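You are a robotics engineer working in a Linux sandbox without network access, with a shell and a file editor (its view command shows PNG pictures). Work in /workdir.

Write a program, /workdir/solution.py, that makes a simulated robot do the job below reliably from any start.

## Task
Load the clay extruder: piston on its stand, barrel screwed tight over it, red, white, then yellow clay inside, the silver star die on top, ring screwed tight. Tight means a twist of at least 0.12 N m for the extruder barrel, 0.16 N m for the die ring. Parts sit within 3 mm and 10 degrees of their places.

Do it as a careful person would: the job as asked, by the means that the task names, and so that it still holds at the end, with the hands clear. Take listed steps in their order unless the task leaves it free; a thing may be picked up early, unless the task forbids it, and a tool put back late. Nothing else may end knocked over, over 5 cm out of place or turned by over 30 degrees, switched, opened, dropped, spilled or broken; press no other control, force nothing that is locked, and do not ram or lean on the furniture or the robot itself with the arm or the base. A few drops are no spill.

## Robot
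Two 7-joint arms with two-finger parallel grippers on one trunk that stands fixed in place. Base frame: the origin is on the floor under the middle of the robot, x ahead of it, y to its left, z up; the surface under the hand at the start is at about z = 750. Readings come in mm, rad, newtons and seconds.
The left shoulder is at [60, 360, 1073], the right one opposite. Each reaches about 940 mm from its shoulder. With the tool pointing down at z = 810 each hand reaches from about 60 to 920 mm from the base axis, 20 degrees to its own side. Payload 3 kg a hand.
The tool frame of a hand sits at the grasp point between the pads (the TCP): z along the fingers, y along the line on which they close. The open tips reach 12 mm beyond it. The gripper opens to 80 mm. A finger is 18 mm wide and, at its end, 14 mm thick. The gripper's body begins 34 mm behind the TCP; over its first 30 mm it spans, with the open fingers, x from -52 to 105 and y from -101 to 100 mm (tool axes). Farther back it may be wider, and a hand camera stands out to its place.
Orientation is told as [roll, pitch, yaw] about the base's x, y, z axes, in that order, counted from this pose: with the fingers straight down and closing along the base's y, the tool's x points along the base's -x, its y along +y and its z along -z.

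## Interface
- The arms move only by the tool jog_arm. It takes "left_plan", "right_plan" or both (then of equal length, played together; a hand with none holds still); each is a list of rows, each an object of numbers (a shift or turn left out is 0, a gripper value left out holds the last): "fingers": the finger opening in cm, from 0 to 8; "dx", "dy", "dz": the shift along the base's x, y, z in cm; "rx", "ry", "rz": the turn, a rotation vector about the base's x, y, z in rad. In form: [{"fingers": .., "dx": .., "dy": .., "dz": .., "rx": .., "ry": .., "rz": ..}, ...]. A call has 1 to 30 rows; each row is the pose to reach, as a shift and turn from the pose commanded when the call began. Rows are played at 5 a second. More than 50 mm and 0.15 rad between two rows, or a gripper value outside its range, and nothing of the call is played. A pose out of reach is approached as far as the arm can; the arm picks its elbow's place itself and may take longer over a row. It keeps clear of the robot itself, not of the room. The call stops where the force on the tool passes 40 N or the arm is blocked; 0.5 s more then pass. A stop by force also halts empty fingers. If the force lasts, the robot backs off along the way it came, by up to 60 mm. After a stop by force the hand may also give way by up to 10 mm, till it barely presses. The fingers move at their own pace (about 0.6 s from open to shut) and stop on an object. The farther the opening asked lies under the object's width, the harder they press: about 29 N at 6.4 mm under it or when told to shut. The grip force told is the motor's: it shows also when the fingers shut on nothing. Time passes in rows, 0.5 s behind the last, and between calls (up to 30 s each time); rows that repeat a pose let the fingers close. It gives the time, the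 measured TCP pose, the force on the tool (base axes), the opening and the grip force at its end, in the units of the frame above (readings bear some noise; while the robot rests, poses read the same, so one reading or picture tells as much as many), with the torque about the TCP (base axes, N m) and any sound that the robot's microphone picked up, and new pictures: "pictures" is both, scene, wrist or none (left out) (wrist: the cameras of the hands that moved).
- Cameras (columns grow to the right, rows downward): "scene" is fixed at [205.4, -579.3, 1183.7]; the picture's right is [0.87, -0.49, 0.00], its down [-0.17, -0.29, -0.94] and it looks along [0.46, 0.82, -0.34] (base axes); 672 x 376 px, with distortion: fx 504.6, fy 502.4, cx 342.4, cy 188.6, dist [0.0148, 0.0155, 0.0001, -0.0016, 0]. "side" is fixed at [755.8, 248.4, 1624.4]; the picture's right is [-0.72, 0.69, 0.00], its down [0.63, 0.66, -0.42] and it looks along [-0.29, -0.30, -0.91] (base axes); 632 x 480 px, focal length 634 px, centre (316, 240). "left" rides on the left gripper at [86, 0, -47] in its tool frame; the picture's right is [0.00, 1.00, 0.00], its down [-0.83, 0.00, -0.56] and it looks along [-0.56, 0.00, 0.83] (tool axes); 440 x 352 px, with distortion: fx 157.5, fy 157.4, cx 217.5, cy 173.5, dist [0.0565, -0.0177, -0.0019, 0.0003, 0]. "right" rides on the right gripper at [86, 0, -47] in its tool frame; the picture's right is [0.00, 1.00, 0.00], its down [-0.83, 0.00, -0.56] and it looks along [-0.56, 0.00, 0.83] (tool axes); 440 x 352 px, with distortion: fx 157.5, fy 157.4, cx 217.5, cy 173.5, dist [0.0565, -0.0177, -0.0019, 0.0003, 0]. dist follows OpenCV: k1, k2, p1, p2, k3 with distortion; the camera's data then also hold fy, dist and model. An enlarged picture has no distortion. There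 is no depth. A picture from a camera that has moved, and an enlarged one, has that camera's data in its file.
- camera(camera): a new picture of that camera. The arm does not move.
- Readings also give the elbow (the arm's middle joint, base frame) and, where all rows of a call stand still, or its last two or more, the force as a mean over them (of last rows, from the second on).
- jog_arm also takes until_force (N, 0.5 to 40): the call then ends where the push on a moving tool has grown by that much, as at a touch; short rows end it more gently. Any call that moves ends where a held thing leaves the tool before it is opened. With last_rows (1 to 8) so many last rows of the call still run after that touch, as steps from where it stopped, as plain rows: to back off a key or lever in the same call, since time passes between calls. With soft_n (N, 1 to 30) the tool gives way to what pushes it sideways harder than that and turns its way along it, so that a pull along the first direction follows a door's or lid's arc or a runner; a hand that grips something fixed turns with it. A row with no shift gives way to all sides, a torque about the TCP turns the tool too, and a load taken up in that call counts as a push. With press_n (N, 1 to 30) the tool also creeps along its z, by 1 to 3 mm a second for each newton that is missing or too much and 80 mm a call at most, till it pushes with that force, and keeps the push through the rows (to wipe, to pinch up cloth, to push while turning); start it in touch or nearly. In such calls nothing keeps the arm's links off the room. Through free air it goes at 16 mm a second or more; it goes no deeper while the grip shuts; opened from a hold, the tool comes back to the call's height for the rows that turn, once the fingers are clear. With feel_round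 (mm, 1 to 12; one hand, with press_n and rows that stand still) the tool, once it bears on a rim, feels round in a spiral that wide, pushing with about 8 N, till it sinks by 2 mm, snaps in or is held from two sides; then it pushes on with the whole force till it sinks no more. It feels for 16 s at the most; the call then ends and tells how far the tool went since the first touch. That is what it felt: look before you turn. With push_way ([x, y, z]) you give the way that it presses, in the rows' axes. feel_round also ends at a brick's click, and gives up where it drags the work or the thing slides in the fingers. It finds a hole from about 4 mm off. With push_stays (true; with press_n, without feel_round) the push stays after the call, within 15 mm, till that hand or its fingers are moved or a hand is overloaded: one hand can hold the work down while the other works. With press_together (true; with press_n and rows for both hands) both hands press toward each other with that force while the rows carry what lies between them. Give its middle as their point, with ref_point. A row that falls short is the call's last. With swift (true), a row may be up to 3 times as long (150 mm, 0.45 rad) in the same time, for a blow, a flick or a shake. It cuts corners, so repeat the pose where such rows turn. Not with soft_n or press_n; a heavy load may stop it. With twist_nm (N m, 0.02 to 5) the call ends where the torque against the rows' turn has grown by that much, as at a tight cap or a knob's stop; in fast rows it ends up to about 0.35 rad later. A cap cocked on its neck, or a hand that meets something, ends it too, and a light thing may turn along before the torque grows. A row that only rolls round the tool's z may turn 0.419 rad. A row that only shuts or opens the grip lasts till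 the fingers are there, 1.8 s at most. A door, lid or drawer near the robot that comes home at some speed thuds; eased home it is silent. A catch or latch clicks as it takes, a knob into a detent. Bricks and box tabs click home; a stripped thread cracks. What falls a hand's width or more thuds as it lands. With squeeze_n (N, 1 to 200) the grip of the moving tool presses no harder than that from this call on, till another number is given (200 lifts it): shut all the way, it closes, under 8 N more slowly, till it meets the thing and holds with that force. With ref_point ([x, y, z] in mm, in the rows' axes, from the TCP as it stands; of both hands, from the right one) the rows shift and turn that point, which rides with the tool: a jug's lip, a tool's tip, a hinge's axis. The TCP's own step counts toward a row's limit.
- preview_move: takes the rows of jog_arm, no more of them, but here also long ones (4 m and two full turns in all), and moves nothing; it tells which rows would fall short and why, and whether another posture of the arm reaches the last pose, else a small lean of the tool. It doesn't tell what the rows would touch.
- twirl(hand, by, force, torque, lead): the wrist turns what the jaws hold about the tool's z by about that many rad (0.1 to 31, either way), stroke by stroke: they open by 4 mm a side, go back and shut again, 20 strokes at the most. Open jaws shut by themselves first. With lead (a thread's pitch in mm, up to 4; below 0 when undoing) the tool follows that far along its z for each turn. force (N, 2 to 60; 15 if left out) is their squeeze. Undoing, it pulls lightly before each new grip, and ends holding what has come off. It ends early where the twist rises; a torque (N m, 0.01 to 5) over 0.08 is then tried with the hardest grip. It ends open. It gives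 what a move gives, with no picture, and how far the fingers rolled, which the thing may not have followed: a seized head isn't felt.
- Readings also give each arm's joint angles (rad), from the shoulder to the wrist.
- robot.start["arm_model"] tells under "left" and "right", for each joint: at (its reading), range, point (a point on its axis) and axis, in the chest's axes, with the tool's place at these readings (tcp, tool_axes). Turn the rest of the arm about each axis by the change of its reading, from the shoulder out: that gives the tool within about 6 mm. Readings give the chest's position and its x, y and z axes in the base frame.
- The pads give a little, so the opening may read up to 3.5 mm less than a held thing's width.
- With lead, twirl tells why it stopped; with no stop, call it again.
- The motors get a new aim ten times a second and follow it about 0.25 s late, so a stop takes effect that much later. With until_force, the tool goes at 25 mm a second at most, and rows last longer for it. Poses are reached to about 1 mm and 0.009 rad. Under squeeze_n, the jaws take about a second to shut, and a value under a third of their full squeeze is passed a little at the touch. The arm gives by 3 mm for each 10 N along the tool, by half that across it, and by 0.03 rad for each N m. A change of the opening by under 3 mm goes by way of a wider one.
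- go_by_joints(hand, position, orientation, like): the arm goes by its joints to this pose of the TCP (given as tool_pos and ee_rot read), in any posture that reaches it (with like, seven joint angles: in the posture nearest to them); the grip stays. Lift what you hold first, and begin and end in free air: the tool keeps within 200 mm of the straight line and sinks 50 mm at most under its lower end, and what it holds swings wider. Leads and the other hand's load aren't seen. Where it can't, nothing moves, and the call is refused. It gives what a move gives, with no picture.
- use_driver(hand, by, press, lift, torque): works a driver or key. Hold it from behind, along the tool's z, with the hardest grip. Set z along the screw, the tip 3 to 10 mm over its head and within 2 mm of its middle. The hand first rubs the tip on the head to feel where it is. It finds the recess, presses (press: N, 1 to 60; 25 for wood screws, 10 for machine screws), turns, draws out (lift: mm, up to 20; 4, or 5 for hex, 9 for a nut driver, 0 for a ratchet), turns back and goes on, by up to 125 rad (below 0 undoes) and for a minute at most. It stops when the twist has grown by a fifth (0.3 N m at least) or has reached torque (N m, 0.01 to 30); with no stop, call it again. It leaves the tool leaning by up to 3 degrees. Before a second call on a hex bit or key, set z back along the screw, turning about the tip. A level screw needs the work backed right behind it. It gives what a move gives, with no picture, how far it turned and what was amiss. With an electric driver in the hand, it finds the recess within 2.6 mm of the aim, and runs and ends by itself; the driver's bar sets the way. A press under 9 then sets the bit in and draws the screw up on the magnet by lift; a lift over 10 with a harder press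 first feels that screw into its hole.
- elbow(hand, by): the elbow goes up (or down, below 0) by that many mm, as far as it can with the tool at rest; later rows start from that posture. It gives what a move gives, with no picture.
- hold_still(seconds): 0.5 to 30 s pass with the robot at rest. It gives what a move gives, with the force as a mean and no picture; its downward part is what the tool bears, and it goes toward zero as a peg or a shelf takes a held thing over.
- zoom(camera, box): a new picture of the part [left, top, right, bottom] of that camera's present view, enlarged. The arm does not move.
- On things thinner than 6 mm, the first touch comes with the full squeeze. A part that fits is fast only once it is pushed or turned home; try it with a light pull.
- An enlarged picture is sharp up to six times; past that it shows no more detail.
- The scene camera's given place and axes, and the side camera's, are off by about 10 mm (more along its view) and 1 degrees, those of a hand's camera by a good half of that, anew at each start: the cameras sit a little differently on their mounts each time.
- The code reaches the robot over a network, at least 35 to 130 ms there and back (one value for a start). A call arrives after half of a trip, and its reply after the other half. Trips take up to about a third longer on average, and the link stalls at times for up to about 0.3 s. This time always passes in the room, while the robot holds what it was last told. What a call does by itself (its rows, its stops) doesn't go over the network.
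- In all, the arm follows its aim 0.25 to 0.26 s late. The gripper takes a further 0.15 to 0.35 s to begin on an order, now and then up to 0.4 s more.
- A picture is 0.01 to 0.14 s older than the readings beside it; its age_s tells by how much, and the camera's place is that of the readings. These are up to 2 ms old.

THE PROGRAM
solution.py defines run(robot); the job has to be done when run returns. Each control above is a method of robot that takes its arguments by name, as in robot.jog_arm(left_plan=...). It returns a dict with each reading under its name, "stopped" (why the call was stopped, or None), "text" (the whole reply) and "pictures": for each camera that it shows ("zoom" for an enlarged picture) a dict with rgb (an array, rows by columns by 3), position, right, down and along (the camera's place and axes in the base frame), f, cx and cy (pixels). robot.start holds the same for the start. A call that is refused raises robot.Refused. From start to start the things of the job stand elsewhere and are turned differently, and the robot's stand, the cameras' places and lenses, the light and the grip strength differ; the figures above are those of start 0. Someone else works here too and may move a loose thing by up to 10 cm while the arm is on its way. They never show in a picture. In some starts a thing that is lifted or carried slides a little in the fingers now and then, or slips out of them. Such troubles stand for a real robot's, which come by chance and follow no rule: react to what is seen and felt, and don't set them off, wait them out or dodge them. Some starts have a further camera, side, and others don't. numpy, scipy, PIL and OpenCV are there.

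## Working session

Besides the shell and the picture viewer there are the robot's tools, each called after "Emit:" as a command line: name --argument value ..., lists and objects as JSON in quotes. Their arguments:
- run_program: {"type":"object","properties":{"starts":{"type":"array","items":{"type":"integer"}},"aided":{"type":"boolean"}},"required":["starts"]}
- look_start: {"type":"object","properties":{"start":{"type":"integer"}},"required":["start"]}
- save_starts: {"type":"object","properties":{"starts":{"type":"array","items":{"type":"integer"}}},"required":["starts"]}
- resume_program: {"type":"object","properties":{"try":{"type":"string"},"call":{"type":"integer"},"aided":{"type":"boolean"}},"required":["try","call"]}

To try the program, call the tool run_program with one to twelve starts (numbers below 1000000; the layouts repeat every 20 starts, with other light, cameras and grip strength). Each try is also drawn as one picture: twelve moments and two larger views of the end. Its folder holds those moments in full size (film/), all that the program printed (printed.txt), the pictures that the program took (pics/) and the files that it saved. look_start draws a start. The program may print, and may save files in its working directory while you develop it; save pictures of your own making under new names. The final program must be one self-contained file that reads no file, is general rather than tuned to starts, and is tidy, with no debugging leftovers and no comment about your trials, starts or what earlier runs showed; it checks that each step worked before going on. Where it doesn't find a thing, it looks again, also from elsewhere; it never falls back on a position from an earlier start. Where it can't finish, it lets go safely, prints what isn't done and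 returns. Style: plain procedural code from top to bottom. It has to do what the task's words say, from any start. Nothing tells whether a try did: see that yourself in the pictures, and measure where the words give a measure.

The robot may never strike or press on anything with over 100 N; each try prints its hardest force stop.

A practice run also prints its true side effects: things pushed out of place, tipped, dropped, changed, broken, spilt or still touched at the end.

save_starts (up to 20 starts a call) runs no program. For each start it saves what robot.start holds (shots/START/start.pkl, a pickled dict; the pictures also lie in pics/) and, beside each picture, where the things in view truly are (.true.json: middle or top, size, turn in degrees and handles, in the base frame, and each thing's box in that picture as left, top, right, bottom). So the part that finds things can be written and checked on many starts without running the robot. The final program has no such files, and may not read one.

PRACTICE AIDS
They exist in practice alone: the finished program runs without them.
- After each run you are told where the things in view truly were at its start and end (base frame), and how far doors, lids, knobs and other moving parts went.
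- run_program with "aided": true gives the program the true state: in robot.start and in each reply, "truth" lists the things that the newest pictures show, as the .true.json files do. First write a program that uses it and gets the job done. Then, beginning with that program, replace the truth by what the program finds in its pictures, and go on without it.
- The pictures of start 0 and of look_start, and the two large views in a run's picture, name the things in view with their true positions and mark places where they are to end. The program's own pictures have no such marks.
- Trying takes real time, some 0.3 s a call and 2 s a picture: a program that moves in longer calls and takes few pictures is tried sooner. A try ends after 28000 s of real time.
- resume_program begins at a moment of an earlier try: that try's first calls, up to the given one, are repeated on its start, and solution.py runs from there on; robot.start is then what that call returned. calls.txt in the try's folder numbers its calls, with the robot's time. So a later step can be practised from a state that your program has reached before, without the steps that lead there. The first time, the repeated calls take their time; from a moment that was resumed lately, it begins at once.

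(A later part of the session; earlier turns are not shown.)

```bash
cd /workdir/dev; for s in 230:piston 232:star; do awk -v p="Setback with the ${s#*:}" 'index($0,p){f=1} f&&/STUDY|examine|identify/{print substr($0,1,200)}' ../runs/038_start${s%:*}/log.txt | head -14; done; grep -E "locate_stand|confirm_seated|PRINT|twist_nm" ../runs/038_start233/log.txt | grep -v height_over | cut -c1-210
```

```text
     examine [43, 45] at [699.93  19.56 852.96] axis [ 0.05  0.09 -0.99] q 0.34
     identify {'piston': ([690.2, 107.9, 759.0], 1.0), 'barrel': ([665.3, 132.4, 759.0], 1.0), 'red clay': ([600.3, 87.9, 759.0], 1.0), 'white clay': ([664.1, -93.1, 759.0], 1.0), 'yellow clay': ([603
     examine [57, 59, 61] at [689.66 102.06 768.97] axis [0.05 1.   0.02] q 0.43
     STUDY piston [690. 108. 759.] -> None
     examine [64, 66, 68] at [603.59 -15.86 759.93] axis [ 0. -0.  1.] q 0.5
     STUDY piston [604. -16. 759.] -> None
     examine [78, 80, 82] at [689.73 102.18 769.8 ] axis [0.05 1.   0.02] q 0.42
     STUDY piston [690. 108. 759.] -> None
     examine [85, 87, 89] at [603.43 -15.72 759.68] axis [-0. -0.  1.] q 0.49
     STUDY piston [604. -16. 759.] -> None
     examine [98, 100, 102] at [689.79 101.74 769.3 ] axis [0.05 1.   0.02] q 0.43
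     STUDY piston [690. 108. 759.] -> None
     examine [105, 107, 109] at [603.43 -15.56 759.19] axis [0. 0. 1.] q 0.51
     STUDY piston [604. -16. 759.] -> None
     examine [251, 253] at [700.58 -22.6  943.49] axis [-0.29 -0.84 -0.46] q 0.09
     identify {'star die': ([716.4, -115.7, 758.1], 1.0), 'ring': ([657.1, -132.8, 758.1], 1.0), 'square die': ([635.3, -197.3, 758.1], 1.0)}
     examine [265, 267, 269] at [ 717.16 -113.38  763.37] axis [-0.02 -0.07 -1.  ] q 0.37
     STUDY star die [ 716. -116.  758.] -> None
     examine [272, 274, 276] at [762.77  90.62 755.6 ] axis [1.   0.01 0.  ] q 0.23
     STUDY star die [772.  86. 758.] -> None
     examine [278, 280, 282] at [779.57 240.2  744.64] axis [-0.38  0.7   0.6 ] q 0.21
     STUDY star die [784. 246. 758.] -> None
     examine [284, 286, 288] at [774.12 239.9  765.57] axis [ 0.18  0.96 -0.22] q 0.19
     STUDY star die [768. 236. 758.] -> None
     examine [297, 299, 301] at [ 714.65 -101.71  804.78] axis [-0.01 -0.89 -0.46] q 0.36
     STUDY star die [ 716. -116.  758.] -> None
     examine [304, 306, 308] at [749.11 161.33 747.19] axis [ 0.    0.93 -0.37] q 0.22
     STUDY star die [748. 168. 758.] -> None
PRINT Setback with the piston: DROP row 5 at [0.0, -3.0, 56.0]
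     fit [102] locate_stand<insert<insert at [699.65 -79.74 843.35] d [-0.48  0.63 -0.  ] tilt [0. 0.] q 0.81
     fit [109, 111] confirm_seated<_run0 at [700.22 -79.88 843.35] d [ 0.04 -0.6   0.  ] tilt [0. 0.] q 0.74
PRINT Setback with the barrel: DROP row 4 at [1.0, 2.0, 97.0]
     fit [212] locate_stand<insert<insert at [696.63 -75.2  843.35] d [-0.34  0.67 -0.  ] tilt [-0. -0.] q 0.78
223 487.3 call<turn_until<screw R 17  {'press_n': 10, 'twist_nm': 0.08} pos [697.1, -76.1, 901.5] rot [0.002, 0.0, -1.309] F [0.8, -2.0, 9.0] M [-0.07, 0.16, -0.02] w 29.9 35.2 j [0.9, 0.7, -0.6, 1.6, 0.5, 1.0,
227 498.5 call<turn_until<screw R 17  {'press_n': 10, 'twist_nm': 0.08} pos [696.9, -76.0, 901.6] rot [0.002, 0.002, -1.304] F [-0.8, -6.1, 11.8] M [-0.18, 0.07, -0.01] w 30.0 35.0 j [0.8, 0.7, -0.5, 1.6, 0.4, 
231 509.9 call<turn_until<screw R 17  {'press_n': 10, 'twist_nm': 0.08} pos [696.4, -74.9, 900.8] rot [-0.004, -0.004, -1.304] F [-1.2, -6.2, 10.9] M [0.02, 0.17, -0.02] w 29.2 35.3 j [0.8, 0.7, -0.4, 1.6, 0.3,
235 519.9 call<turn_until<screw R 17  {'press_n': 10, 'twist_nm': 0.08} pos [696.3, -74.8, 901.8] rot [-0.004, 0.003, 0.182] F [0.2, 0.2, 0.5] M [0.02, 0.0, 0.14] w 30.2 35.0 j [0.6, 0.6, -0.2, 1.6, 0.1, 0.9, 0
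239 529.0 call<turn_until<screw R 29  {'press_n': 10, 'twist_nm': 0.26} pos [696.7, -74.6, 903.2] rot [0.0, 0.005, -2.829] F [-0.2, 1.4, 0.3] M [0.01, 0.01, -0.13] w 29.9 35.3 j [0.1, 0.7, 0.4, 1.6, -0.3, 0.9, 
     fit [242, 244] confirm_seated<_run0 at [696.36 -74.5  843.35] d [0.05 0.33 0.  ] tilt [-0.  0.] q 0.6
     fit [254] locate_stand<insert<insert at [696.38 -74.62 843.35] d [ 0.03 -0.12 -0.  ] tilt [-0.  0.] q 0.71
     fit [262, 264] confirm_seated<_run0 at [696.47 -74.82 843.35] d [-0.22  0.4  -0.  ] tilt [-0.  0.] q 0.58
     fit [274] locate_stand<insert<insert at [696.46 -74.77 843.35] d [-0.01  0.04 -0.  ] tilt [-0.  0.] q 0.77
     fit [281, 283] confirm_seated<_run0 at [696.47 -74.74 843.35] d [0.01 0.04 0.  ] tilt [-0.  0.] q 0.58
     fit [294] locate_stand<insert<insert at [696.21 -74.91 843.35] d [-0.26 -0.18 -0.  ] tilt [-0. -0.] q 0.76
     fit [299, 301] confirm_seated<_run0 at [696.85 -74.82 843.35] d [0.64 0.09 0.  ] tilt [ 0. -0.] q 0.69
PRINT Setback with the star die: DROP row 3 at [-54.0, -70.0, 128.0]
     fit [340] locate_stand<insert<insert at [696.39 -74.08 843.35] d [-0.62  1.18 -0.  ] tilt [-0. -0.] q 0.72
     fit [347, 349] confirm_seated<_run0 at [697.16 -75.24 843.35] d [ 0.07 -0.4  -0.  ] tilt [0. 0.] q 0.59
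PRINT Setback with the ring: DROP row 3 at [-61.0, 39.0, 144.0]
     fit [387] locate_stand<insert<insert at [697.01 -75.27 843.35] d [-0.5   0.03  0.  ] tilt [0. 0.] q 0.63
397 788.5 call<turn_until<screw R 17  {'press_n': 10, 'twist_nm': 0.08} pos [696.6, -75.0, 923.7] rot [0.004, 0.0, -1.303] F [0.7, -3.3, 10.3] M [-0.09, 0.16, -0.01] w 34.2 34.6 j [1.0, 0.8, -0.8, 1.6, 0.6, 1.1
401 800.4 call<turn_until<screw R 17  {'press_n': 10, 'twist_nm': 0.08} pos [696.6, -74.9, 923.9] rot [0.0, 0.0, -1.308] F [0.3, -4.6, 10.2] M [-0.01, -0.09, -0.03] w 35.4 35.5 j [0.9, 0.7, -0.6, 1.6, 0.5, 1.0,
405 812.1 call<turn_until<screw R 17  {'press_n': 10, 'twist_nm': 0.08} pos [696.3, -73.6, 922.9] rot [0.0, -0.002, -1.302] F [0.5, -1.7, 10.9] M [-0.12, -0.04, 0.02] w 34.7 33.8 j [0.9, 0.7, -0.5, 1.6, 0.4, 1.
409 823.7 call<turn_until<screw R 17  {'press_n': 10, 'twist_nm': 0.08} pos [696.5, -73.9, 923.7] rot [0.0, -0.005, -0.187] F [-0.2, 0.5, 0.3] M [0.01, -0.02, 0.04] w 34.9 34.7 j [0.7, 0.6, -0.3, 1.6, 0.2, 1.0,
413 833.3 call<turn_until<screw R 29  {'press_n': 10, 'twist_nm': 0.30000000000000004} pos [695.5, -74.2, 925.7] rot [-0.002, 0.005, -2.773] F [0.0, 0.4, 1.3] M [0.0, -0.06, -0.04] w 34.5 33.9 j [0.1, 0.6, 0.4,
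     fit [416, 418] confirm_seated<_run0 at [696.21 -74.05 843.35] d [0.01 0.38 0.  ] tilt [-0.  0.] q 0.71
PRINT The extruder is loaded.
```

```bash
cd /workdir; ls; ls dev dev/src; wc -l dev/src/*.py; cat dev/build.sh
```

```text
__pycache__
dev
pics
runs
shots
solution.py
start0
view
dev:
base.py
build.sh
corr0.pkl
corr_avg.pkl
corr_camrot.pkl
corr_tcp.pkl
debug.py
ed.py
ex.sh
fit0.py
lg.sh
multi.py
resume.py
sheet.py
src
src_v1
src_v2
src_v3
src_v4
src_v5
src_v6
src_v7
src_v8
stats.py
t1.py
t10.py
t11.py
t12.py
t13.py
t14.py
t15.py
t16.py
t17.py
t18.py
t19.py
t2.py
t20.py
t21.py
t22.py
t23.py
t24.py
t25.py
t26.py
t27.py
t28.py
t29.py
t3.py
t30.py
t31.py
t32.py
t4.py
t5.py
t6.py
t7.py
t8.py
t9.py
tl.py
w.py
x.py
y.py
z.py
z2.py
z3.py

dev/src:
a_head.py
b_move.py
c_fit.py
d_find.py
e_work.py
   72 dev/src/a_head.py
  166 dev/src/b_move.py
  174 dev/src/c_fit.py
  316 dev/src/d_find.py
  558 dev/src/e_work.py
 1286 total
#!/bin/bash
cd /workdir/dev
if [ "$1" = clean ]; then cat src/*.py > ../solution.py; else cat src/*.py debug.py $1 > ../solution.py; fi
python3 -m py_compile ../solution.py && wc -l ../solution.py
```

```bash
cd /workdir/dev; cat src/a_head.py src/b_move.py
```

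```text
"""Load the clay extruder: piston, barrel, red, white and yellow clay, star die, ring.

Lengths are in mm and angles in rad. Every part is a body of revolution, so its pose is
(foot, axes): the middle of its underside and a rotation whose third column is its axis.
"""
from itertools import product

import cv2
import numpy as np
from scipy.optimize import linear_sum_assignment
from scipy.spatial.transform import Rotation as Rot

SIDES = {'left': 1, 'right': -1}
UP = np.array([0.0, 0.0, 1.0])
UPRIGHT = np.eye(3)
ON_SIDE, ON_HEAD = np.pi / 2, np.pi
TOOL_DOWN = np.diag([-1.0, 1.0, -1.0])
CAMERA_AT = np.array([86.0, 0.0, -47.0])
CAMERA_AXES = np.array([[0, -0.8274, -0.5616], [1, 0, 0], [0, -0.5616, 0.8274]])
EASY_POSTURE = [0.0, -0.2, 0.0, 2.35, 0.0, 1.0, 0.0]
EASY_REACH, FULL_REACH = 775.0, 930.0
TABLE_HEIGHT = 750.0
BOARD_THICKNESS = 9.0
COLLAR_HEIGHT = 85.0

# rims: (radius, height) of the circular edges; walls: (radius, from, to) of the cylinders;
# paint: (radius, height, colour) of circles on the surface; tilts: how it can lie once it has fallen;
# flanks: the paint that counts while a shiny part lies on its side and its ends mirror the ground;
# grip, waists: where along its axis it is taken when upright, and when fallen; girth: width at the grip;
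# rest, seat: height of its foot over the stand's collar when it is let go, and when it is home;
# slack: how much higher than rest it may be let go; squeeze: the grip's limit in N;
# turning_grip: where it is held for screwing; twist: the torque in N m that counts as tight;
# hue: the logarithms of its red over green and its green over blue.
STAND = dict(rims=[(16.5, 0), (16.5, -18.5), (11, 0), (11, 7)],
             walls=[(16.5, -18.5, 0), (11, 0, 7.2), (3, 8, 16)],
             paint=[(14, 0, 'teal'), (7, 8, 'grey')], height=16, grip=0)
SLUG = dict(rims=[(10.35, 15.2), (10.4, 1.1)], walls=[(10.42, 1.1, 15.2)], height=16, tilts=[ON_SIDE],
            grip=19, waists=[8], girth=21, squeeze=15, rest=73.3, slack=2.5)
PARTS = {
    'piston': dict(rims=[(10.03, 14), (10.83, 13.2), (10.85, 8.8), (10.95, 6.5), (10.9, 1), (3.3, 0)],
                   walls=[(10.8, 1, 13.2)], height=14, tilts=[ON_SIDE, ON_HEAD],
                   paint=[(6, 14, 'yellow'), (10.85, 7.6, 'dark'), (8, 0, 'yellow'), (3.3, 0, 'edge')],
                   grip=14.5, waists=[7], girth=21.8, squeeze=200, rest=8, seat=8, slack=1.5),
    'barrel': dict(rims=[(11.33, 79), (13.1, 79), (15.05, 69), (15, 0), (11.3, 0)],
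                   walls=[(15, 0, 69), (13.7, 69, 78.5)], height=79, tilts=[ON_SIDE, ON_HEAD],
                   paint=[(12.3, 79, 'teal'), (14.4, 69, 'teal'), (15, 40, 'teal'), (13, 0, 'teal')],
                   grip=58, waists=[58, 40, 22], girth=30, squeeze=200, rest=5, seat=0, slack=2.5,
                   turning_grip=60, twist=0.12),
    'red clay': dict(SLUG, paint=[(6, 16, 'red'), (10.4, 9, 'red')], hue=(0.6, 0), seat=22),
    'white clay': dict(SLUG, paint=[(1, 16, 'white'), (6, 16, 'white'), (10.4, 9, 'grey')], hue=(0, 0), seat=38),
    'yellow clay': dict(SLUG, paint=[(6, 16, 'yellow'), (10.4, 9, 'yellow')], hue=(0.15, 0.7), seat=54),
    'star die': dict(rims=[(7.03, 22), (7.48, 8), (13.2, 8), (13.1, 5.9), (11, 0)],
                     walls=[(7.48, 8, 21.6), (13.15, 5.9, 8), (11, 0, 5.9)], height=22, tilts=[1.22, 1.96, ON_HEAD],
                     paint=[(10.5, 8, 'grey'), (6.2, 22, 'grey'), (9.5, 0, 'grey')],
                     flanks=[(7.48, 13, 'grey'), (7.48, 19, 'grey'), (11, 2.5, 'grey')],
                     grip=22, waists=[7], girth=15, squeeze=200, rest=73, seat=73, slack=1.5),
    'ring': dict(rims=[(8.52, 14), (15.5, 14), (17.5, 11.3), (17.75, 0.3), (13.9, 0)],
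                 walls=[(17.7, 0.3, 11.3), (15.5, 11.3, 14)], height=14, tilts=[ON_SIDE, ON_HEAD],
                 paint=[(10.5, 14, 'teal'), (14.5, 14, 'teal'), (17.7, 6, 'teal'), (16, 0, 'teal')],
                 grip=14.5, waists=[7], girth=35.4, squeeze=200, rest=76.3, seat=71, slack=1.5,
                 turning_grip=11, twist=0.16),
}
THINGS = {**PARTS, 'square die': dict(PARTS['star die'], paint=[(10.5, 8, 'black'), (6.2, 22, 'black')])}

state = {}      # the robot and its newest readings
aims = {}       # per hand: the pose it was last told to take
mounts = {}     # per hand: place and axes of its camera in the tool frame
world = {}      # the stand, the loose things around it and the parts already fitted


class Setback(Exception):
    """A step didn't go as it should."""


# ---------------------------------------------------------------- moving

def call(name, **arguments):
    try:
        reply = getattr(state['robot'], name)(**arguments)
    except state['robot'].Refused as refusal:
        raise Setback(f'{name} was refused: {refusal}')
    state['now'].update(reply)
    return reply


def attitude(pose):
    """A hand's turn: its yaw about the vertical, then its lean as a rotation vector."""
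    return Rot.from_euler('z', pose['yaw']) * Rot.from_rotvec(pose['lean'])


def measured(hand):
    """The TCP and the tool's axes as they read."""
    turn = Rot.from_euler('xyz', state['now'][hand + '_ee_rot'])
    return np.array(state['now'][hand + '_tool_pos']), turn.as_matrix() @ TOOL_DOWN


def from_shoulder(hand, point):
    """Level distance and bearing of a point from the hand's shoulder."""
    x, y = point[:2] - np.array(state['arms'][hand]['point'][0][:2])
    return np.hypot(x, y), np.arctan2(y, x)


def wrist_sign(hand):
    return np.sign(state['wrist_sign'][hand])


def yaw_range(hand, point):
    """The yaws that the wrist can take over a point, with a margin."""
    low, high = np.sort(wrist_sign(hand) * np.array(state['arms'][hand]['range'][6]))
    return from_shoulder(hand, point)[1] + np.array([low + 0.35, high - 0.35])


def strain(hand, pose):
    """How awkward a pose is for the arm: stretched far out, or with the hand in line with the forearm."""
    pointing = attitude(pose).apply(-UP)
    stretch, bearing = from_shoulder(hand, pose['pos'] - 250 * pointing)
    forearm = Rot.from_euler('yz', [-1.0, bearing]).apply(-UP)
    return max(stretch - EASY_REACH, 0) / 10 + 3 * max(0.8 - np.arccos(forearm @ pointing), 0)


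def aim_as_measured(hand):
    tcp = measured(hand)[0]
    roll, pitch, yaw = state['now'][hand + '_ee_rot']
    wound = from_shoulder(hand, tcp)[1] + wrist_sign(hand) * state['now'][hand + '_joint angles'][6]
    yaw += 2 * np.pi * round((wound - yaw) / (2 * np.pi))
    aims[hand] = dict(pos=tcp, yaw=yaw, lean=Rot.from_euler('xy', [roll, pitch]).as_rotvec())


def play(hand, poses, fingers, options):
    """Send one call's rows. Returns why it was cut short, or None."""
    start, rows = aims[hand], []
    for pose in poses:
        turn = (attitude(pose) * attitude(start).inv()).as_rotvec()
        values = [*(pose['pos'] - start['pos']) / 10, *turn]
        rows.append(dict(zip(('dx', 'dy', 'dz', 'rx', 'ry', 'rz'), map(float, values))))
    if fingers is not None:
        rows[0]['fingers'] = float(fingers) / 10
    stopped = call('jog_arm', **{hand + '_plan': rows}, **options)['stopped']
    tcp, tool = measured(hand)
    miss = tcp - poses[-1]['pos']
    travelled = np.linalg.norm(poses[-1]['pos'] - start['pos']) > 12
    if not stopped and 'press_n' not in options:
        askew = (Rot.from_matrix(tool @ TOOL_DOWN) * attitude(poses[-1]).inv()).magnitude()
        if askew > 0.1 or np.linalg.norm(miss) > 12:
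            stopped = 'the arm fell short'
    if stopped or 'press_n' in options or travelled and np.linalg.norm(miss) > 3:
        aim_as_measured(hand)
        if not stopped:
            # A pressing hand is aimed below where it stands.
            aims[hand]['pos'] += 0.5 * options.get('press_n', 0) * tool[:, 2]
    else:
        # Each arrival is a little off by chance, so the readings correct the aim only in part.
        aims[hand] = dict(poses[-1], pos=poses[-1]['pos'] + 0.3 * travelled * miss)
    return stopped


def attempt(hand, *goals, fingers=None, step=45.0, roll=0.4, rest=1, **options):
    """Go through the goals, each a dict of pos, yaw or lean. Returns why it stopped, or None."""
    last, poses = aims[hand], []
    for number, goal in enumerate(goals, 1):
        only_rolls = set(goal) == {'yaw'} and np.linalg.norm(last['lean']) < 0.02
        goal = {**last, **goal}
        length = np.linalg.norm(goal['pos'] - last['pos'])
        angle = abs(goal['yaw'] - last['yaw']) + np.linalg.norm(goal['lean'] - last['lean'])
        count = int(np.ceil(max(length / step, angle / (roll if only_rolls else 0.14), 1)))
        shares = np.arange(1.0, count + 1) / count
        if number == len(goals) and not options and (length > 8 * count or angle > 0.08 * count):
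            shares = np.append(shares[:-1], 1 - np.array([0.35, 0.1, 0]) / count)
        poses += [{key: last[key] + (goal[key] - last[key]) * share for key in last} for share in shares]
        last = goal
    poses += [last] * rest
    for first in range(0, len(poses), 30):
        stopped = play(hand, poses[first:first + 30], fingers, options)
        if stopped:
            return stopped
    return None


def move(hand, *goals, **options):
    """Like attempt, for moves that nothing should stop."""
    stopped = attempt(hand, *goals, **options)
    if stopped:
        raise Setback(stopped)


def at_height(point, height):
    return np.array([point[0], point[1], height])


def safe_height():
    """A TCP height at which the fingers and what they hold pass over everything."""
    hang = max(PARTS[world['held']]['grip'], 25) if world['held'] else 12
    return world['stand'][2] + assembly()['height'] + hang + 25


def within_reach(hand, point):
    """The point, drawn toward the shoulder until the upright hand gets there with ease."""
    stretch, bearing = from_shoulder(hand, point)
    return point - Rot.from_euler('z', bearing).apply([max(stretch - EASY_REACH, 0), 0, 0])


def travel(hand, pos, yaw, lean=np.zeros(3), fingers=None):
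    """Go up, across and down to a pose; a steep lean is given up for the way across."""
    here = aims[hand]['pos']
    height = max(safe_height(), min(here[2], pos[2]))
    start, end = at_height(here, max(height, here[2])), at_height(pos, max(height, pos[2]))
    goals = [dict(pos=start)] if here[2] < height else []
    if max(np.linalg.norm(lean), np.linalg.norm(aims[hand]['lean'])) > 0.3:
        goals += [dict(pos=within_reach(hand, start), lean=np.zeros(3)), dict(pos=within_reach(hand, end), yaw=yaw)]
    move(hand, *goals, dict(pos=end, yaw=yaw, lean=lean), dict(pos=pos), fingers=fingers)


def elbow_has_strayed(hand):
    return abs(state['now'][hand + '_joint angles'][2]) > 0.55


def park(hand):
    """Take the hand to its own side, with the elbow up."""
    spot = np.array([530.0, 390.0 * SIDES[hand], TABLE_HEIGHT + 300])
    if np.linalg.norm(aims[hand]['pos'] - spot) > 10:
        travel(hand, spot, 0.0)
    if elbow_has_strayed(hand):
        call('go_by_joints', hand=hand, position=spot.tolist(), orientation=[0.0, 0.0, 0.0], like=EASY_POSTURE)
        aim_as_measured(hand)


def make_room(hand):
    """Take the other hand out of this one's way."""
    park('right' if hand == 'left' else 'left')


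def nearer_hand(point):
    return min(SIDES, key=lambda hand: from_shoulder(hand, point)[0])


def working_yaw(hand):
    """The yaw at the stand that has the camera on the hand's own side."""
    return from_shoulder(hand, world['stand'])[1] - 1.75 * SIDES[hand]
```

```bash
cd /workdir/dev; cat src/c_fit.py src/d_find.py
```

```text
# ---------------------------------------------------------------- pictures and outlines

def make_view(hand, picture, tcp, tool):
    """A hand camera's picture with its colour gradients and the pose it was taken from."""
    smooth = cv2.GaussianBlur(np.log(picture['rgb'].astype(np.float32) + 20), (0, 0), 1.0)
    return dict(hand=hand, tcp=tcp, tool=tool, smooth=smooth, f=picture['f'],
                centre=np.array([picture['cx'], picture['cy']]),
                slopes=[cv2.Sobel(smooth, cv2.CV_32F, *order) / 8 for order in ((1, 0), (0, 1))])


def camera_of(view):
    at, axes = mounts[view['hand']]
    return view['tcp'] + view['tool'] @ at, view['tool'] @ axes


def project(view, points):
    eye, axes = camera_of(view)
    rays = (points - eye) @ axes
    return view['centre'] + view['f'] * rays[..., :2] / np.maximum(rays[..., 2:], 1)


def in_picture(view, pixels):
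    height, width = view['smooth'].shape[:2]
    return np.all((pixels > 2) & (pixels < [width - 3, height - 3]), axis=-1)


def sample(image, pixels):
    """The image's values at a two-dimensional array of pixel positions."""
    return cv2.remap(image, pixels.astype(np.float32), None, cv2.INTER_LINEAR)


def circle(radius, height, count):
    angles = np.linspace(0, 2 * np.pi, count, endpoint=False)
    return np.column_stack([radius * np.cos(angles), radius * np.sin(angles), np.full(count, height)])


def on_axis(pose, height):
    return pose[0] + pose[1][:, 2] * height


def tilt_of(pose):
    return np.arccos(np.clip(pose[1][2, 2], -1, 1))


def lowest_point(shape, pose):
    """The height of a shape's lowest point."""
    edges = [*shape['rims'], (0, 0), (0, shape['height'])]
    return min(on_axis(pose, height)[2] - radius * np.sin(tilt_of(pose)) for radius, height in edges)


def resting(shape, spot, tilt, heading):
    """The pose of a thing that rests with its middle over the spot, tilted toward the heading."""
    axes = Rot.from_euler('yz', [tilt, heading]).as_matrix()
    foot = spot - axes[:, 2] * shape['height'] / 2
    return foot + UP * (spot[2] - lowest_point(shape, (foot, axes))), axes


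def postures(shape):
    """The tilts and headings in which a part can rest."""
    return [(tilt, heading) for tilt in (0, *shape['tilts'])
            for heading in np.radians(np.arange(0, 360, 360 if tilt in (0, ON_HEAD) else 12))]


def unhidden(points, eye, bodies):
    """Which points the eye sees past the bodies, each given as (shape, pose)."""
    seen = np.ones(len(points), bool)
    for shape, (foot, axes) in bodies:
        start, ray = (points - foot) @ axes, (eye - points) @ axes + 1e-9
        nearest = -np.sum(start[:, :2] * ray[:, :2], 1) / np.sum(ray[:, :2] ** 2, 1)
        for radius, low, high in shape['walls']:
            ends = (np.array([[low + 0.15], [high - 0.15]]) - start[:, 2]) / ray[:, 2]
            first, last = np.maximum(ends.min(0), 0), np.minimum(ends.max(0), 1)
            passing = start[:, :2] + np.clip(nearest, first, last)[:, None] * ray[:, :2]
            seen &= (last <= first) | (np.hypot(*passing.T) > radius - 0.4)
    return seen


def outline(view, shape, pose, others=()):
    """The visible edge points of a shape, their pixels and the edge normals in the picture."""
    foot, axes = pose
    eye = camera_of(view)[0]
    points = [circle(radius, height, int(5 * radius)) for radius, height in shape['rims']]
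    tangents = [np.cross(UP, rim) / np.hypot(*rim[0, :2]) for rim in points]
    x, y, _ = (eye - foot) @ axes
    for radius, low, high in shape['walls']:
        if np.hypot(x, y) > 1.3 * radius and high - low > 4:
            heights = np.linspace(low + 1, high - 1, int(0.7 * (high - low)))
            for angle in np.arctan2(y, x) + np.array([1, -1]) * np.arccos(radius / np.hypot(x, y)):
                points.append(radius * np.array([np.cos(angle), np.sin(angle), 0]) + np.outer(heights, UP))
                tangents.append(np.tile(UP, (len(heights), 1)))
    points, tangents = foot + np.vstack(points) @ axes.T, np.vstack(tangents) @ axes.T
    pixels = project(view, points)
    along = project(view, points + 0.1 * tangents) - pixels
    normals = along[:, ::-1] * [1, -1] / (np.linalg.norm(along, axis=1)[:, None] + 1e-9)
    seen = in_picture(view, pixels) & unhidden(points, eye, [(shape, pose), *others])
    return points[seen], pixels[seen], normals[seen]


def slopes_at(view, pixels, normals):
    """Gradient strength across and along the outline, at several pixels for each of its points."""
    right, down = (sample(slope, pixels) for slope in view['slopes'])
    a, b = normals[:, None, :1], normals[:, None, 1:]
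    return np.linalg.norm(right * a + down * b, axis=-1), np.linalg.norm(down * a - right * b, axis=-1)


def best_shift(view, pixels, normals, reach):
    """The shift, by up to reach pixels, that lays the outline best on the picture's edges."""
    steps = np.linspace(-reach, reach, 2 * int(min(reach / 1.3, 30)) + 3)
    shifts = np.stack(np.meshgrid(steps, steps), -1).reshape(-1, 2)
    across, along = slopes_at(view, pixels[::2, None] + shifts, normals[::2])
    support = (across ** 2 - along ** 2) / (across ** 2 + along ** 2 + 0.05 ** 2)
    return shifts[support.mean(0).argmax()]


def nearest_edges(view, pixels, normals, reach):
    """For each outline point, how many pixels off the nearest strong edge lies, and its weight."""
    steps = np.arange(-2 * reach - 1, 2 * reach + 1.1, 0.5)
    across, along = slopes_at(view, pixels[:, None] + steps[:, None] * normals[:, None], normals)
    before, middle, after = across[:, :-4], across[:, 2:-2], across[:, 4:]
    peaks = (middle >= across[:, 1:-3]) & (middle > across[:, 3:-1]) & (middle > 1.5 * along[:, 2:-2])
    merit = peaks * middle * np.exp(-0.5 * (steps[2:-2] / reach) ** 2)
    best = np.arange(len(pixels)), merit.argmax(1)
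    bend = np.minimum(before[best] - 2 * middle[best] + after[best], -1e-6)
    misses = steps[2:-2][best[1]] + np.clip(0.5 * (before[best] - after[best]) / bend, -0.5, 0.5)
    return misses, np.tanh(merit[best] / 0.04)


def fit(views, shape, pose, spread, search, others=(), calibrate=False):
    """Move a shape until its outline lies on the edges in the views.

    spread tells how far the pose may be off (sideways, in height, in tilt), search how far to
    look for it. With calibrate, the camera's mount is adjusted too. Returns the pose and the
    share of the outline that is borne out by edges.
    """
    foot, axes = np.array(pose[0], float), pose[1]
    free = [3, 3, 3, 0.03, 0.03, 0.03] if calibrate else [1e-6] * 6
    stiffness = np.maximum([spread[0], spread[0], spread[1], spread[2], spread[2], *free], 1e-6) ** -2.0
    moved = np.zeros(11)
    for turn, reach in enumerate((3, 3, 3, 2, 1.5, 1.5)):
        pivot = foot + axes[:, 2] * min(shape['grip'], shape['height'])
        rows, misses, weights = [], [], []
        for view in views:
            points, pixels, normals = outline(view, shape, (foot, axes), others)
            if len(points) < 20:
                continue
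            eye, camera = camera_of(view)
            rays = (points - eye) @ camera
            shift = np.zeros(2)
            if turn < 1 + calibrate:
                shift = best_shift(view, pixels, normals, search * view['f'] / rays[:, 2].mean())
            miss, weight = nearest_edges(view, pixels + shift, normals, reach)
            pull = np.column_stack([normals, -np.sum(normals * rays[:, :2], 1) / rays[:, 2]])
            pull *= view['f'] / rays[:, 2:]
            push = pull @ camera.T
            rows.append(np.hstack([push, np.cross(points - pivot, push) @ axes[:, :2], -pull, np.cross(pull, rays)]))
            misses.append(miss + normals @ shift)
            weights.append(weight)
        if not rows:
            return pose, 0.0
        rows, misses, weights = np.vstack(rows), np.concatenate(misses), np.concatenate(weights)
        step = np.zeros(11)
        for scale in (100 if turn < 1 + calibrate else 3, 2, 1, 0.7):
            trust = weights / (1 + ((misses - rows @ step) / scale) ** 2) / 4
            step = np.linalg.solve(rows.T * trust @ rows + np.diag(stiffness),
                                   rows.T * trust @ misses - stiffness * moved)
        moved += step
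        tilt = Rot.from_rotvec(axes[:, :2] @ step[3:5]).as_matrix()
        foot, axes = pivot + step[:3] + tilt @ (foot - pivot), tilt @ axes
        if calibrate:
            at, camera = mounts[views[0]['hand']]
            mounts[views[0]['hand']] = at + camera @ step[5:8], camera @ Rot.from_rotvec(step[8:]).as_matrix()
    return (foot, axes), float(np.mean(weights * (np.abs(misses - rows @ step) < 1.5)))


# ---------------------------------------------------------------- finding things

def look(hand, point=None, size=None):
    """An enlarged picture, about size mm high, round the point; without one, the whole view."""
    lens, (tcp, tool), (at, axes) = state['lenses'][hand], measured(hand), mounts[hand]
    limits = np.array(lens['rgb'].shape[1::-1])
    middle, half = limits / 2, limits / 2
    if point is not None:
        ray = (point - tcp - tool @ at) @ tool @ axes
        middle = np.array([lens['cx'], lens['cy']]) + lens['f'] * ray[:2] / ray[2]
        share = size * lens['f'] * np.linalg.norm(ray) / ray[2] ** 2 / limits[1]
        half = limits / 2 * np.clip(share, 1 / 6, 1)
        middle = np.clip(middle, half, limits - half)
    box = [int(value) for value in (*(middle - half), *(middle + half))]
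    return make_view(hand, call('zoom', camera=hand, box=box)['pictures']['zoom'], tcp, tool)


def ramp(values, low, high):
    return np.clip((values - low) / (high - low), 0, 1)


def colour_map(view, colour):
    """How well each pixel has the colour, from 0 to 1. The board's wood sets the brightness."""
    if 'colours' not in view:
        red, green, blue = cv2.split(view['smooth'])
        warm, yellow = red - green, green - blue
        wood = (np.abs(warm - 0.16) < 0.09) & (np.abs(yellow - 0.27) < 0.09)
        light = green - np.median(green[wood] if wood.mean() > 0.03 else green)
        plain = ramp(np.maximum(np.abs(warm), np.abs(yellow)), 0.2, 0.13)
        view['colours'] = dict(
            teal=ramp(warm, -0.1, -0.4) * ramp(yellow, -0.35, -0.15),
            red=ramp(warm, 0.35, 0.6) * ramp(yellow, -0.25, -0.12),
            yellow=ramp(yellow, 0.45, 0.7), dark=ramp(light, -0.15, -0.55),
            white=plain * ramp(light, 0, 0.2), grey=plain * ramp(light, -0.55, -0.35),
            black=plain * ramp(light, -0.3, -0.45),
            edge=ramp(np.linalg.norm(np.dstack(view['slopes']), axis=2), 0.03, 0.07))
    return view['colours'][colour]


def colour_match(view, shape, pose, others=()):
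    """How well the picture has the shape's colours where the pose puts them."""
    matches = []
    on_side = 'flanks' in shape and abs(tilt_of(pose) - ON_SIDE) < 0.6
    for radius, height, colour in shape['flanks' if on_side else 'paint']:
        points = pose[0] + circle(radius, height, 24) @ pose[1].T
        pixels = project(view, points)
        facing = unhidden(points, camera_of(view)[0], [(shape, pose)])
        seen = facing & in_picture(view, pixels) & unhidden(points, camera_of(view)[0], others)
        if facing.any():
            values = sample(colour_map(view, colour), pixels[None])[0] * seen
            matches.append(np.percentile(values[facing], 60))
    return float(np.mean(matches or 0))


def recognise(views, shape, pose, spread, others=()):
    """Fit a thing near a pose. Returns how sure that is, from 0 to 1, and where it is."""
    pose, share = fit(views, shape, pose, spread, spread[0], others)
    return share * np.mean([colour_match(view, shape, pose, others) for view in views]), pose


def examine(views, shape, spot, others=()):
    """Like recognise, for a part that may rest in any posture at about this spot."""
    spread = 12 + shape['height'] / 3, 8, 0.2
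    results = [recognise(views, shape, resting(shape, spot, *posture), spread, others) for posture in postures(shape)]
    score, pose = max(results, key=lambda result: result[0])
    upright = recognise(views, shape, (pose[0], UPRIGHT), (3, 3, 0), others)
    return upright if tilt_of(pose) < 0.2 and upright[0] > score - 0.08 else (score, pose)


def table_grid(centre, height, reach):
    """Points 2 mm apart on a level plane."""
    xs, ys = (np.arange(-span, span + 1, 2.0) for span in reach)
    return np.stack(np.meshgrid(centre[0] + xs, centre[1] + ys, [height]), -1)[:, :, 0]


def seen_on(view, image, grid, blur):
    """The image as it lies on the grid's plane, blurred by so many mm."""
    return cv2.GaussianBlur(sample(image, project(view, grid)), (0, 0), blur / 2)


def peaks(response, grid, count, least):
    tops = (response == cv2.dilate(response, np.ones((11, 11)))) & (response > least)
    return grid[tops][np.argsort(-response[tops])[:count]]


def edge_directions(view):
    """The products of the picture's gradients, levelled so that faint edges count too."""
    if 'directions' not in view:
        right, down = view['slopes']
        products = np.dstack([(right * right).sum(2), (right * down).sum(2), (down * down).sum(2)])
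        view['directions'] = products / (products[..., :1] + products[..., 2:] + 0.06 ** 2)
    return view['directions']


def board_grid():
    return table_grid(world['stand'], board_height(), (230, 420))


def likeness(view, shape, height):
    """How much each point of the board's grid shows the shape's colour, that high, with edges all round."""
    levels = [board_grid() + UP * height * share for share in (0.4, 0.7, 1)]
    fill = np.mean([seen_on(view, colour_map(view, shape['paint'][0][2]), level, 6) for level in levels], 0)
    xx, xy, yy = cv2.split(seen_on(view, edge_directions(view), levels[-1], 9))
    return fill * np.sqrt(np.abs(xx * yy - xy ** 2))


def board_height():
    return world['stand'][2] - COLLAR_HEIGHT


def under_stand():
    return at_height(world['stand'], board_height())


def assembly():
    """The stand with the parts fitted so far, as one shape with its foot at the collar's top."""
    whole = dict(STAND)
    for part in (PARTS[name] for name in world['fitted']):
        seat = part['seat']
        whole['rims'] = whole['rims'] + [(radius, seat + z) for radius, z in part['rims']]
        whole['walls'] = whole['walls'] + [(radius, seat + low, seat + high) for radius, low, high in part['walls']]
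        whole['paint'] = whole['paint'] + [(radius, seat + z, colour) for radius, z, colour in part['paint']]
        whole['height'] = max(whole['height'], seat + part['height'])
    return whole


def stand_body():
    return assembly(), (world['stand'], UPRIGHT)


def sight(views, names):
    """All that looks like one of the named things standing upright: (score, name, view's number, pose)."""
    found, in_front = [], [stand_body()]
    for name in sorted(names, key=lambda name: name != 'barrel'):
        for number, view in enumerate(views):
            for spot in peaks(likeness(view, THINGS[name], THINGS[name]['height']), board_grid(), 5, 0.008):
                score, pose = recognise([view], THINGS[name], (spot, UPRIGHT), (9, 0, 0), in_front)
                if score > 0.2:
                    found.append((score, name, number, pose))
        found.sort(key=lambda sighting: -sighting[0])
        # The barrel hides what is behind it, and its top looks much like the ring.
        in_front += [(THINGS[name], pose) for score, _, _, pose in found[:1] if name == 'barrel' and score > 0.45]
    return found


def identify(sightings):
    """Give each thing the place that suits it best, no two the same. Returns the poses by name."""
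    names, places, scores, poses = list(THINGS), [], {}, {}
    for score, name, number, pose in sightings:
        near = [index for index, place in enumerate(places) if np.linalg.norm(place - pose[0]) < 14]
        if not near:
            places.append(pose[0])
        key = names.index(name), near[0] if near else len(places) - 1
        scores.setdefault(key, {}).setdefault(number, score)
        poses.setdefault(key, pose)
    table = np.zeros((len(names), len(places)))
    for key, by_view in scores.items():
        table[key] = sum(score ** 4 for score in by_view.values())
    return {names[row]: poses[row, column] for row, column in zip(*linear_sum_assignment(-table))
            if table[row, column] > 0.4 ** 4}


def plate_edge(margin, height):
    """Points round the stand's foot plate, so far outside it and over the board, in the stand's own axes."""
    corners = np.array([[-40, -55], [50, -55], [50, 55], [-40, 55]])
    corners = corners + margin * np.sign(corners)
    edge = np.vstack([np.linspace(corners[side - 1], corners[side], 40) for side in range(4)])
    return np.column_stack([edge, np.full(len(edge), height)])


def plate_turn(views):
    """The bearing of the stand's column from its axis, by the outline of the black foot plate."""
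    turns = np.radians(np.arange(-180, 180, 2))
    rotations = Rot.from_euler('z', turns).as_matrix().transpose(0, 2, 1)
    inside, outside = (under_stand() + plate_edge(margin, 8) @ rotations for margin in (-4, 4))
    merit = sum(sign * sample(colour_map(view, 'black'), project(view, points))
                for view in views for points, sign in ((inside, 1), (outside, -1)))
    return turns[merit.mean(1).argmax()]


def pose_for_view(hand, point, offset, turn, pitch=0.0):
    """Go where the point lies at the offset in the tool frame, turned from the arm's bearing."""
    pose = dict(yaw=from_shoulder(hand, point)[1] + turn * SIDES[hand], lean=np.array([0, pitch, 0]))
    return point - attitude(pose).apply(TOOL_DOWN @ offset), pose['yaw'], pose['lean']


def find_stand():
    """Find the teal collar over the black plate, from where the hands are and then from elsewhere."""
    for spot in (None, (600, 150), (450, 300), (700, 350)):
        for hand, side in SIDES.items():
            if spot:
                make_room(hand)
                travel(hand, np.array([spot[0], spot[1] * side, TABLE_HEIGHT + 300]), 0.0)
            view = look(hand)
            grid = table_grid((650, 0), world['stand'][2], (400, 600))
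            response = seen_on(view, colour_map(view, 'teal'), grid - UP * 8, 10)
            response *= seen_on(view, colour_map(view, 'black'), grid - UP * (COLLAR_HEIGHT - 10), 25) ** 2
            for place in peaks(response, grid, 2, 0.03):
                if confirm_stand(place):
                    return
    raise Setback('the stand is not to be seen')


def confirm_stand(place):
    """Look from nearby whether the stand is at about this place, and note where exactly."""
    hand = nearer_hand(place)
    make_room(hand)
    top = place + UP * assembly()['height']
    travel(hand, *pose_for_view(hand, top, (60, 0, 100), -1.75))
    view = look(hand, top - UP * 15, 130)
    pose = place, UPRIGHT
    for search_radius in (45, 15):
        pose, share = fit([view], assembly(), pose, (30, 2, 0), search_radius)
    if share < 0.45 or colour_match(view, assembly(), pose) < 0.4:
        return False
    world['stand'] = at_height(pose[0], place[2])
    return True


def calibrate(hand, height_spread):
    """Find how the camera sits on the hand, and the collar's place, from views all round the collar."""
    make_room(hand)
    for _ in range(3):
        views, pose = [], (world['stand'], UPRIGHT)
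        for offset, turn, pitch in (((86, 0, 75), -1.75, 0), ((0, 0, 45), -1.75, 0), ((0, 70, 60), 0, 0),
                                    ((0, -60, 70), 0, -0.4), ((0, 0, 45), 1.3, 0)):
            pos, yaw, lean = pose_for_view(hand, world['stand'], offset, turn, pitch)
            if views:
                move(hand, dict(pos=pos, yaw=yaw, lean=lean))
            else:
                travel(hand, pos, yaw, lean)
            views.append(look(hand, pose[0], 75))
            if len(views) > 1:
                pose, share = fit(views, STAND, pose, (10, height_spread, 0), 25, calibrate=True)
        if share > 0.55 and all(fit([view], STAND, pose, (0, 0, 0), 0)[1] > 0.4 for view in views):
            world['stand'] = pose[0]
            return
        mounts[hand] = CAMERA_AT, CAMERA_AXES
        find_stand()
    raise Setback('the views of the stand do not agree')


def look_round(ahead, outward):
    """Two pictures of the table from each side of the stand, so many mm farther ahead and outward than its middle."""
    views = []
    for hand in sorted(SIDES, key=lambda hand: abs(aims[hand]['pos'][1])):
        middle = under_stand() + [ahead, outward * SIDES[hand], 0]
        make_room(hand)
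        travel(hand, middle + [-50, 125 * SIDES[hand], 235], 0.0)
        views += [look(hand, middle + [-25, across * SIDES[hand], 0], 280) for across in (150, -30)]
    return views


def survey():
    """Map the upright loose things. Returns the views and the sightings."""
    views = look_round(0, 0)
    sightings = sight(views, [name for name in THINGS if name not in world['fitted']])
    world['loose'], world['turn'] = identify(sightings), plate_turn(views)
    spots = [world['stand']] + [pose[0] for pose in world['loose'].values()]
    world.setdefault('area', (np.min(spots, 0)[:2], np.max(spots, 0)[:2]))
    return views, sightings


def likely_spots(views, name):
    """Where the part may lie: where it seems to stand, then where its colour shows and nothing else stands."""
    part, loose = PARTS[name], world['loose']
    responses = [likeness(view, part, min(part['height'], part['girth'])) for view in views]
    response = np.sqrt(np.maximum(*responses[:2]) * np.maximum(*responses[2:])) + 0.1 * np.max(responses, 0)
    known = [world['stand']] + [pose[0] for pose in loose.values()]
    spots = [spot for spot in peaks(response, board_grid(), 30, 0.002)
             if np.linalg.norm((known - spot)[:, :2], axis=1).min() > 18
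             and from_shoulder(nearer_hand(spot), spot)[0] < FULL_REACH]
    spots.sort(key=lambda spot: sum(np.linalg.norm(spot - vain) < 25 for vain in world['studied']))
    return [loose[other][0] for other in [name] if other in loose] + spots[:3] + [
        loose[other][0] for other in look_alikes(name) if other in loose]


def look_alikes(name):
    colour = THINGS[name]['paint'][0][2]
    return [other for other, shape in THINGS.items()
            if other != name and other not in world['fitted'] and shape['paint'][0][2] == colour]


def study(name, spot):
    """Look at a spot from three places, none of them behind the stand. Returns the part's pose if it is there."""
    hand, part = 'left' if spot[1] > world['stand'][1] else 'right', PARTS[name]
    make_room(hand)
    views = []
    for offset in ((-50, 0, 220), (40, 110 * SIDES[hand], 220), (86, 0, 220)):
        pos, yaw, lean = pose_for_view(hand, spot, offset, -1.75)
        pos[0] = min(pos[0], world['area'][1][0])
        travel(hand, within_reach(hand, pos), yaw, lean)
        views.append(look(hand, spot + 10 * UP, 110 + part['height']))
    score, pose = examine(views, part, spot, [stand_body()])
    middle = at_height(on_axis(pose, part['height'] / 2), lowest_point(part, pose))
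    rivals = [recognise(views, THINGS[other], (middle, UPRIGHT), (20, 0, 0), [stand_body()])
              for other in look_alikes(name)]
    overlapping = [rival for rival, (foot, _) in rivals if np.linalg.norm(foot - middle) < 18]
    return pose if score > max([0.45, *overlapping]) else None


def search(name):
    """Find a part wherever and however it lies, looking from more places while it is missing."""
    views, sightings = survey()
    for shift in (None, (-70, 90), (50, -70), (50, 120)):
        for spot in likely_spots(look_round(*shift) if shift else views, name):
            pose = study(name, spot)
            if pose:
                middle = on_axis(pose, PARTS[name]['height'] / 2)
                rest = [seen for seen in sightings if seen[1] != name and np.hypot(*(seen[3][0] - middle)[:2]) > 14]
                world['loose'], world['studied'] = {**identify(rest), name: pose}, []
                return
            world['studied'].append(spot)
    raise Setback(f'the {name} is not to be seen')
```

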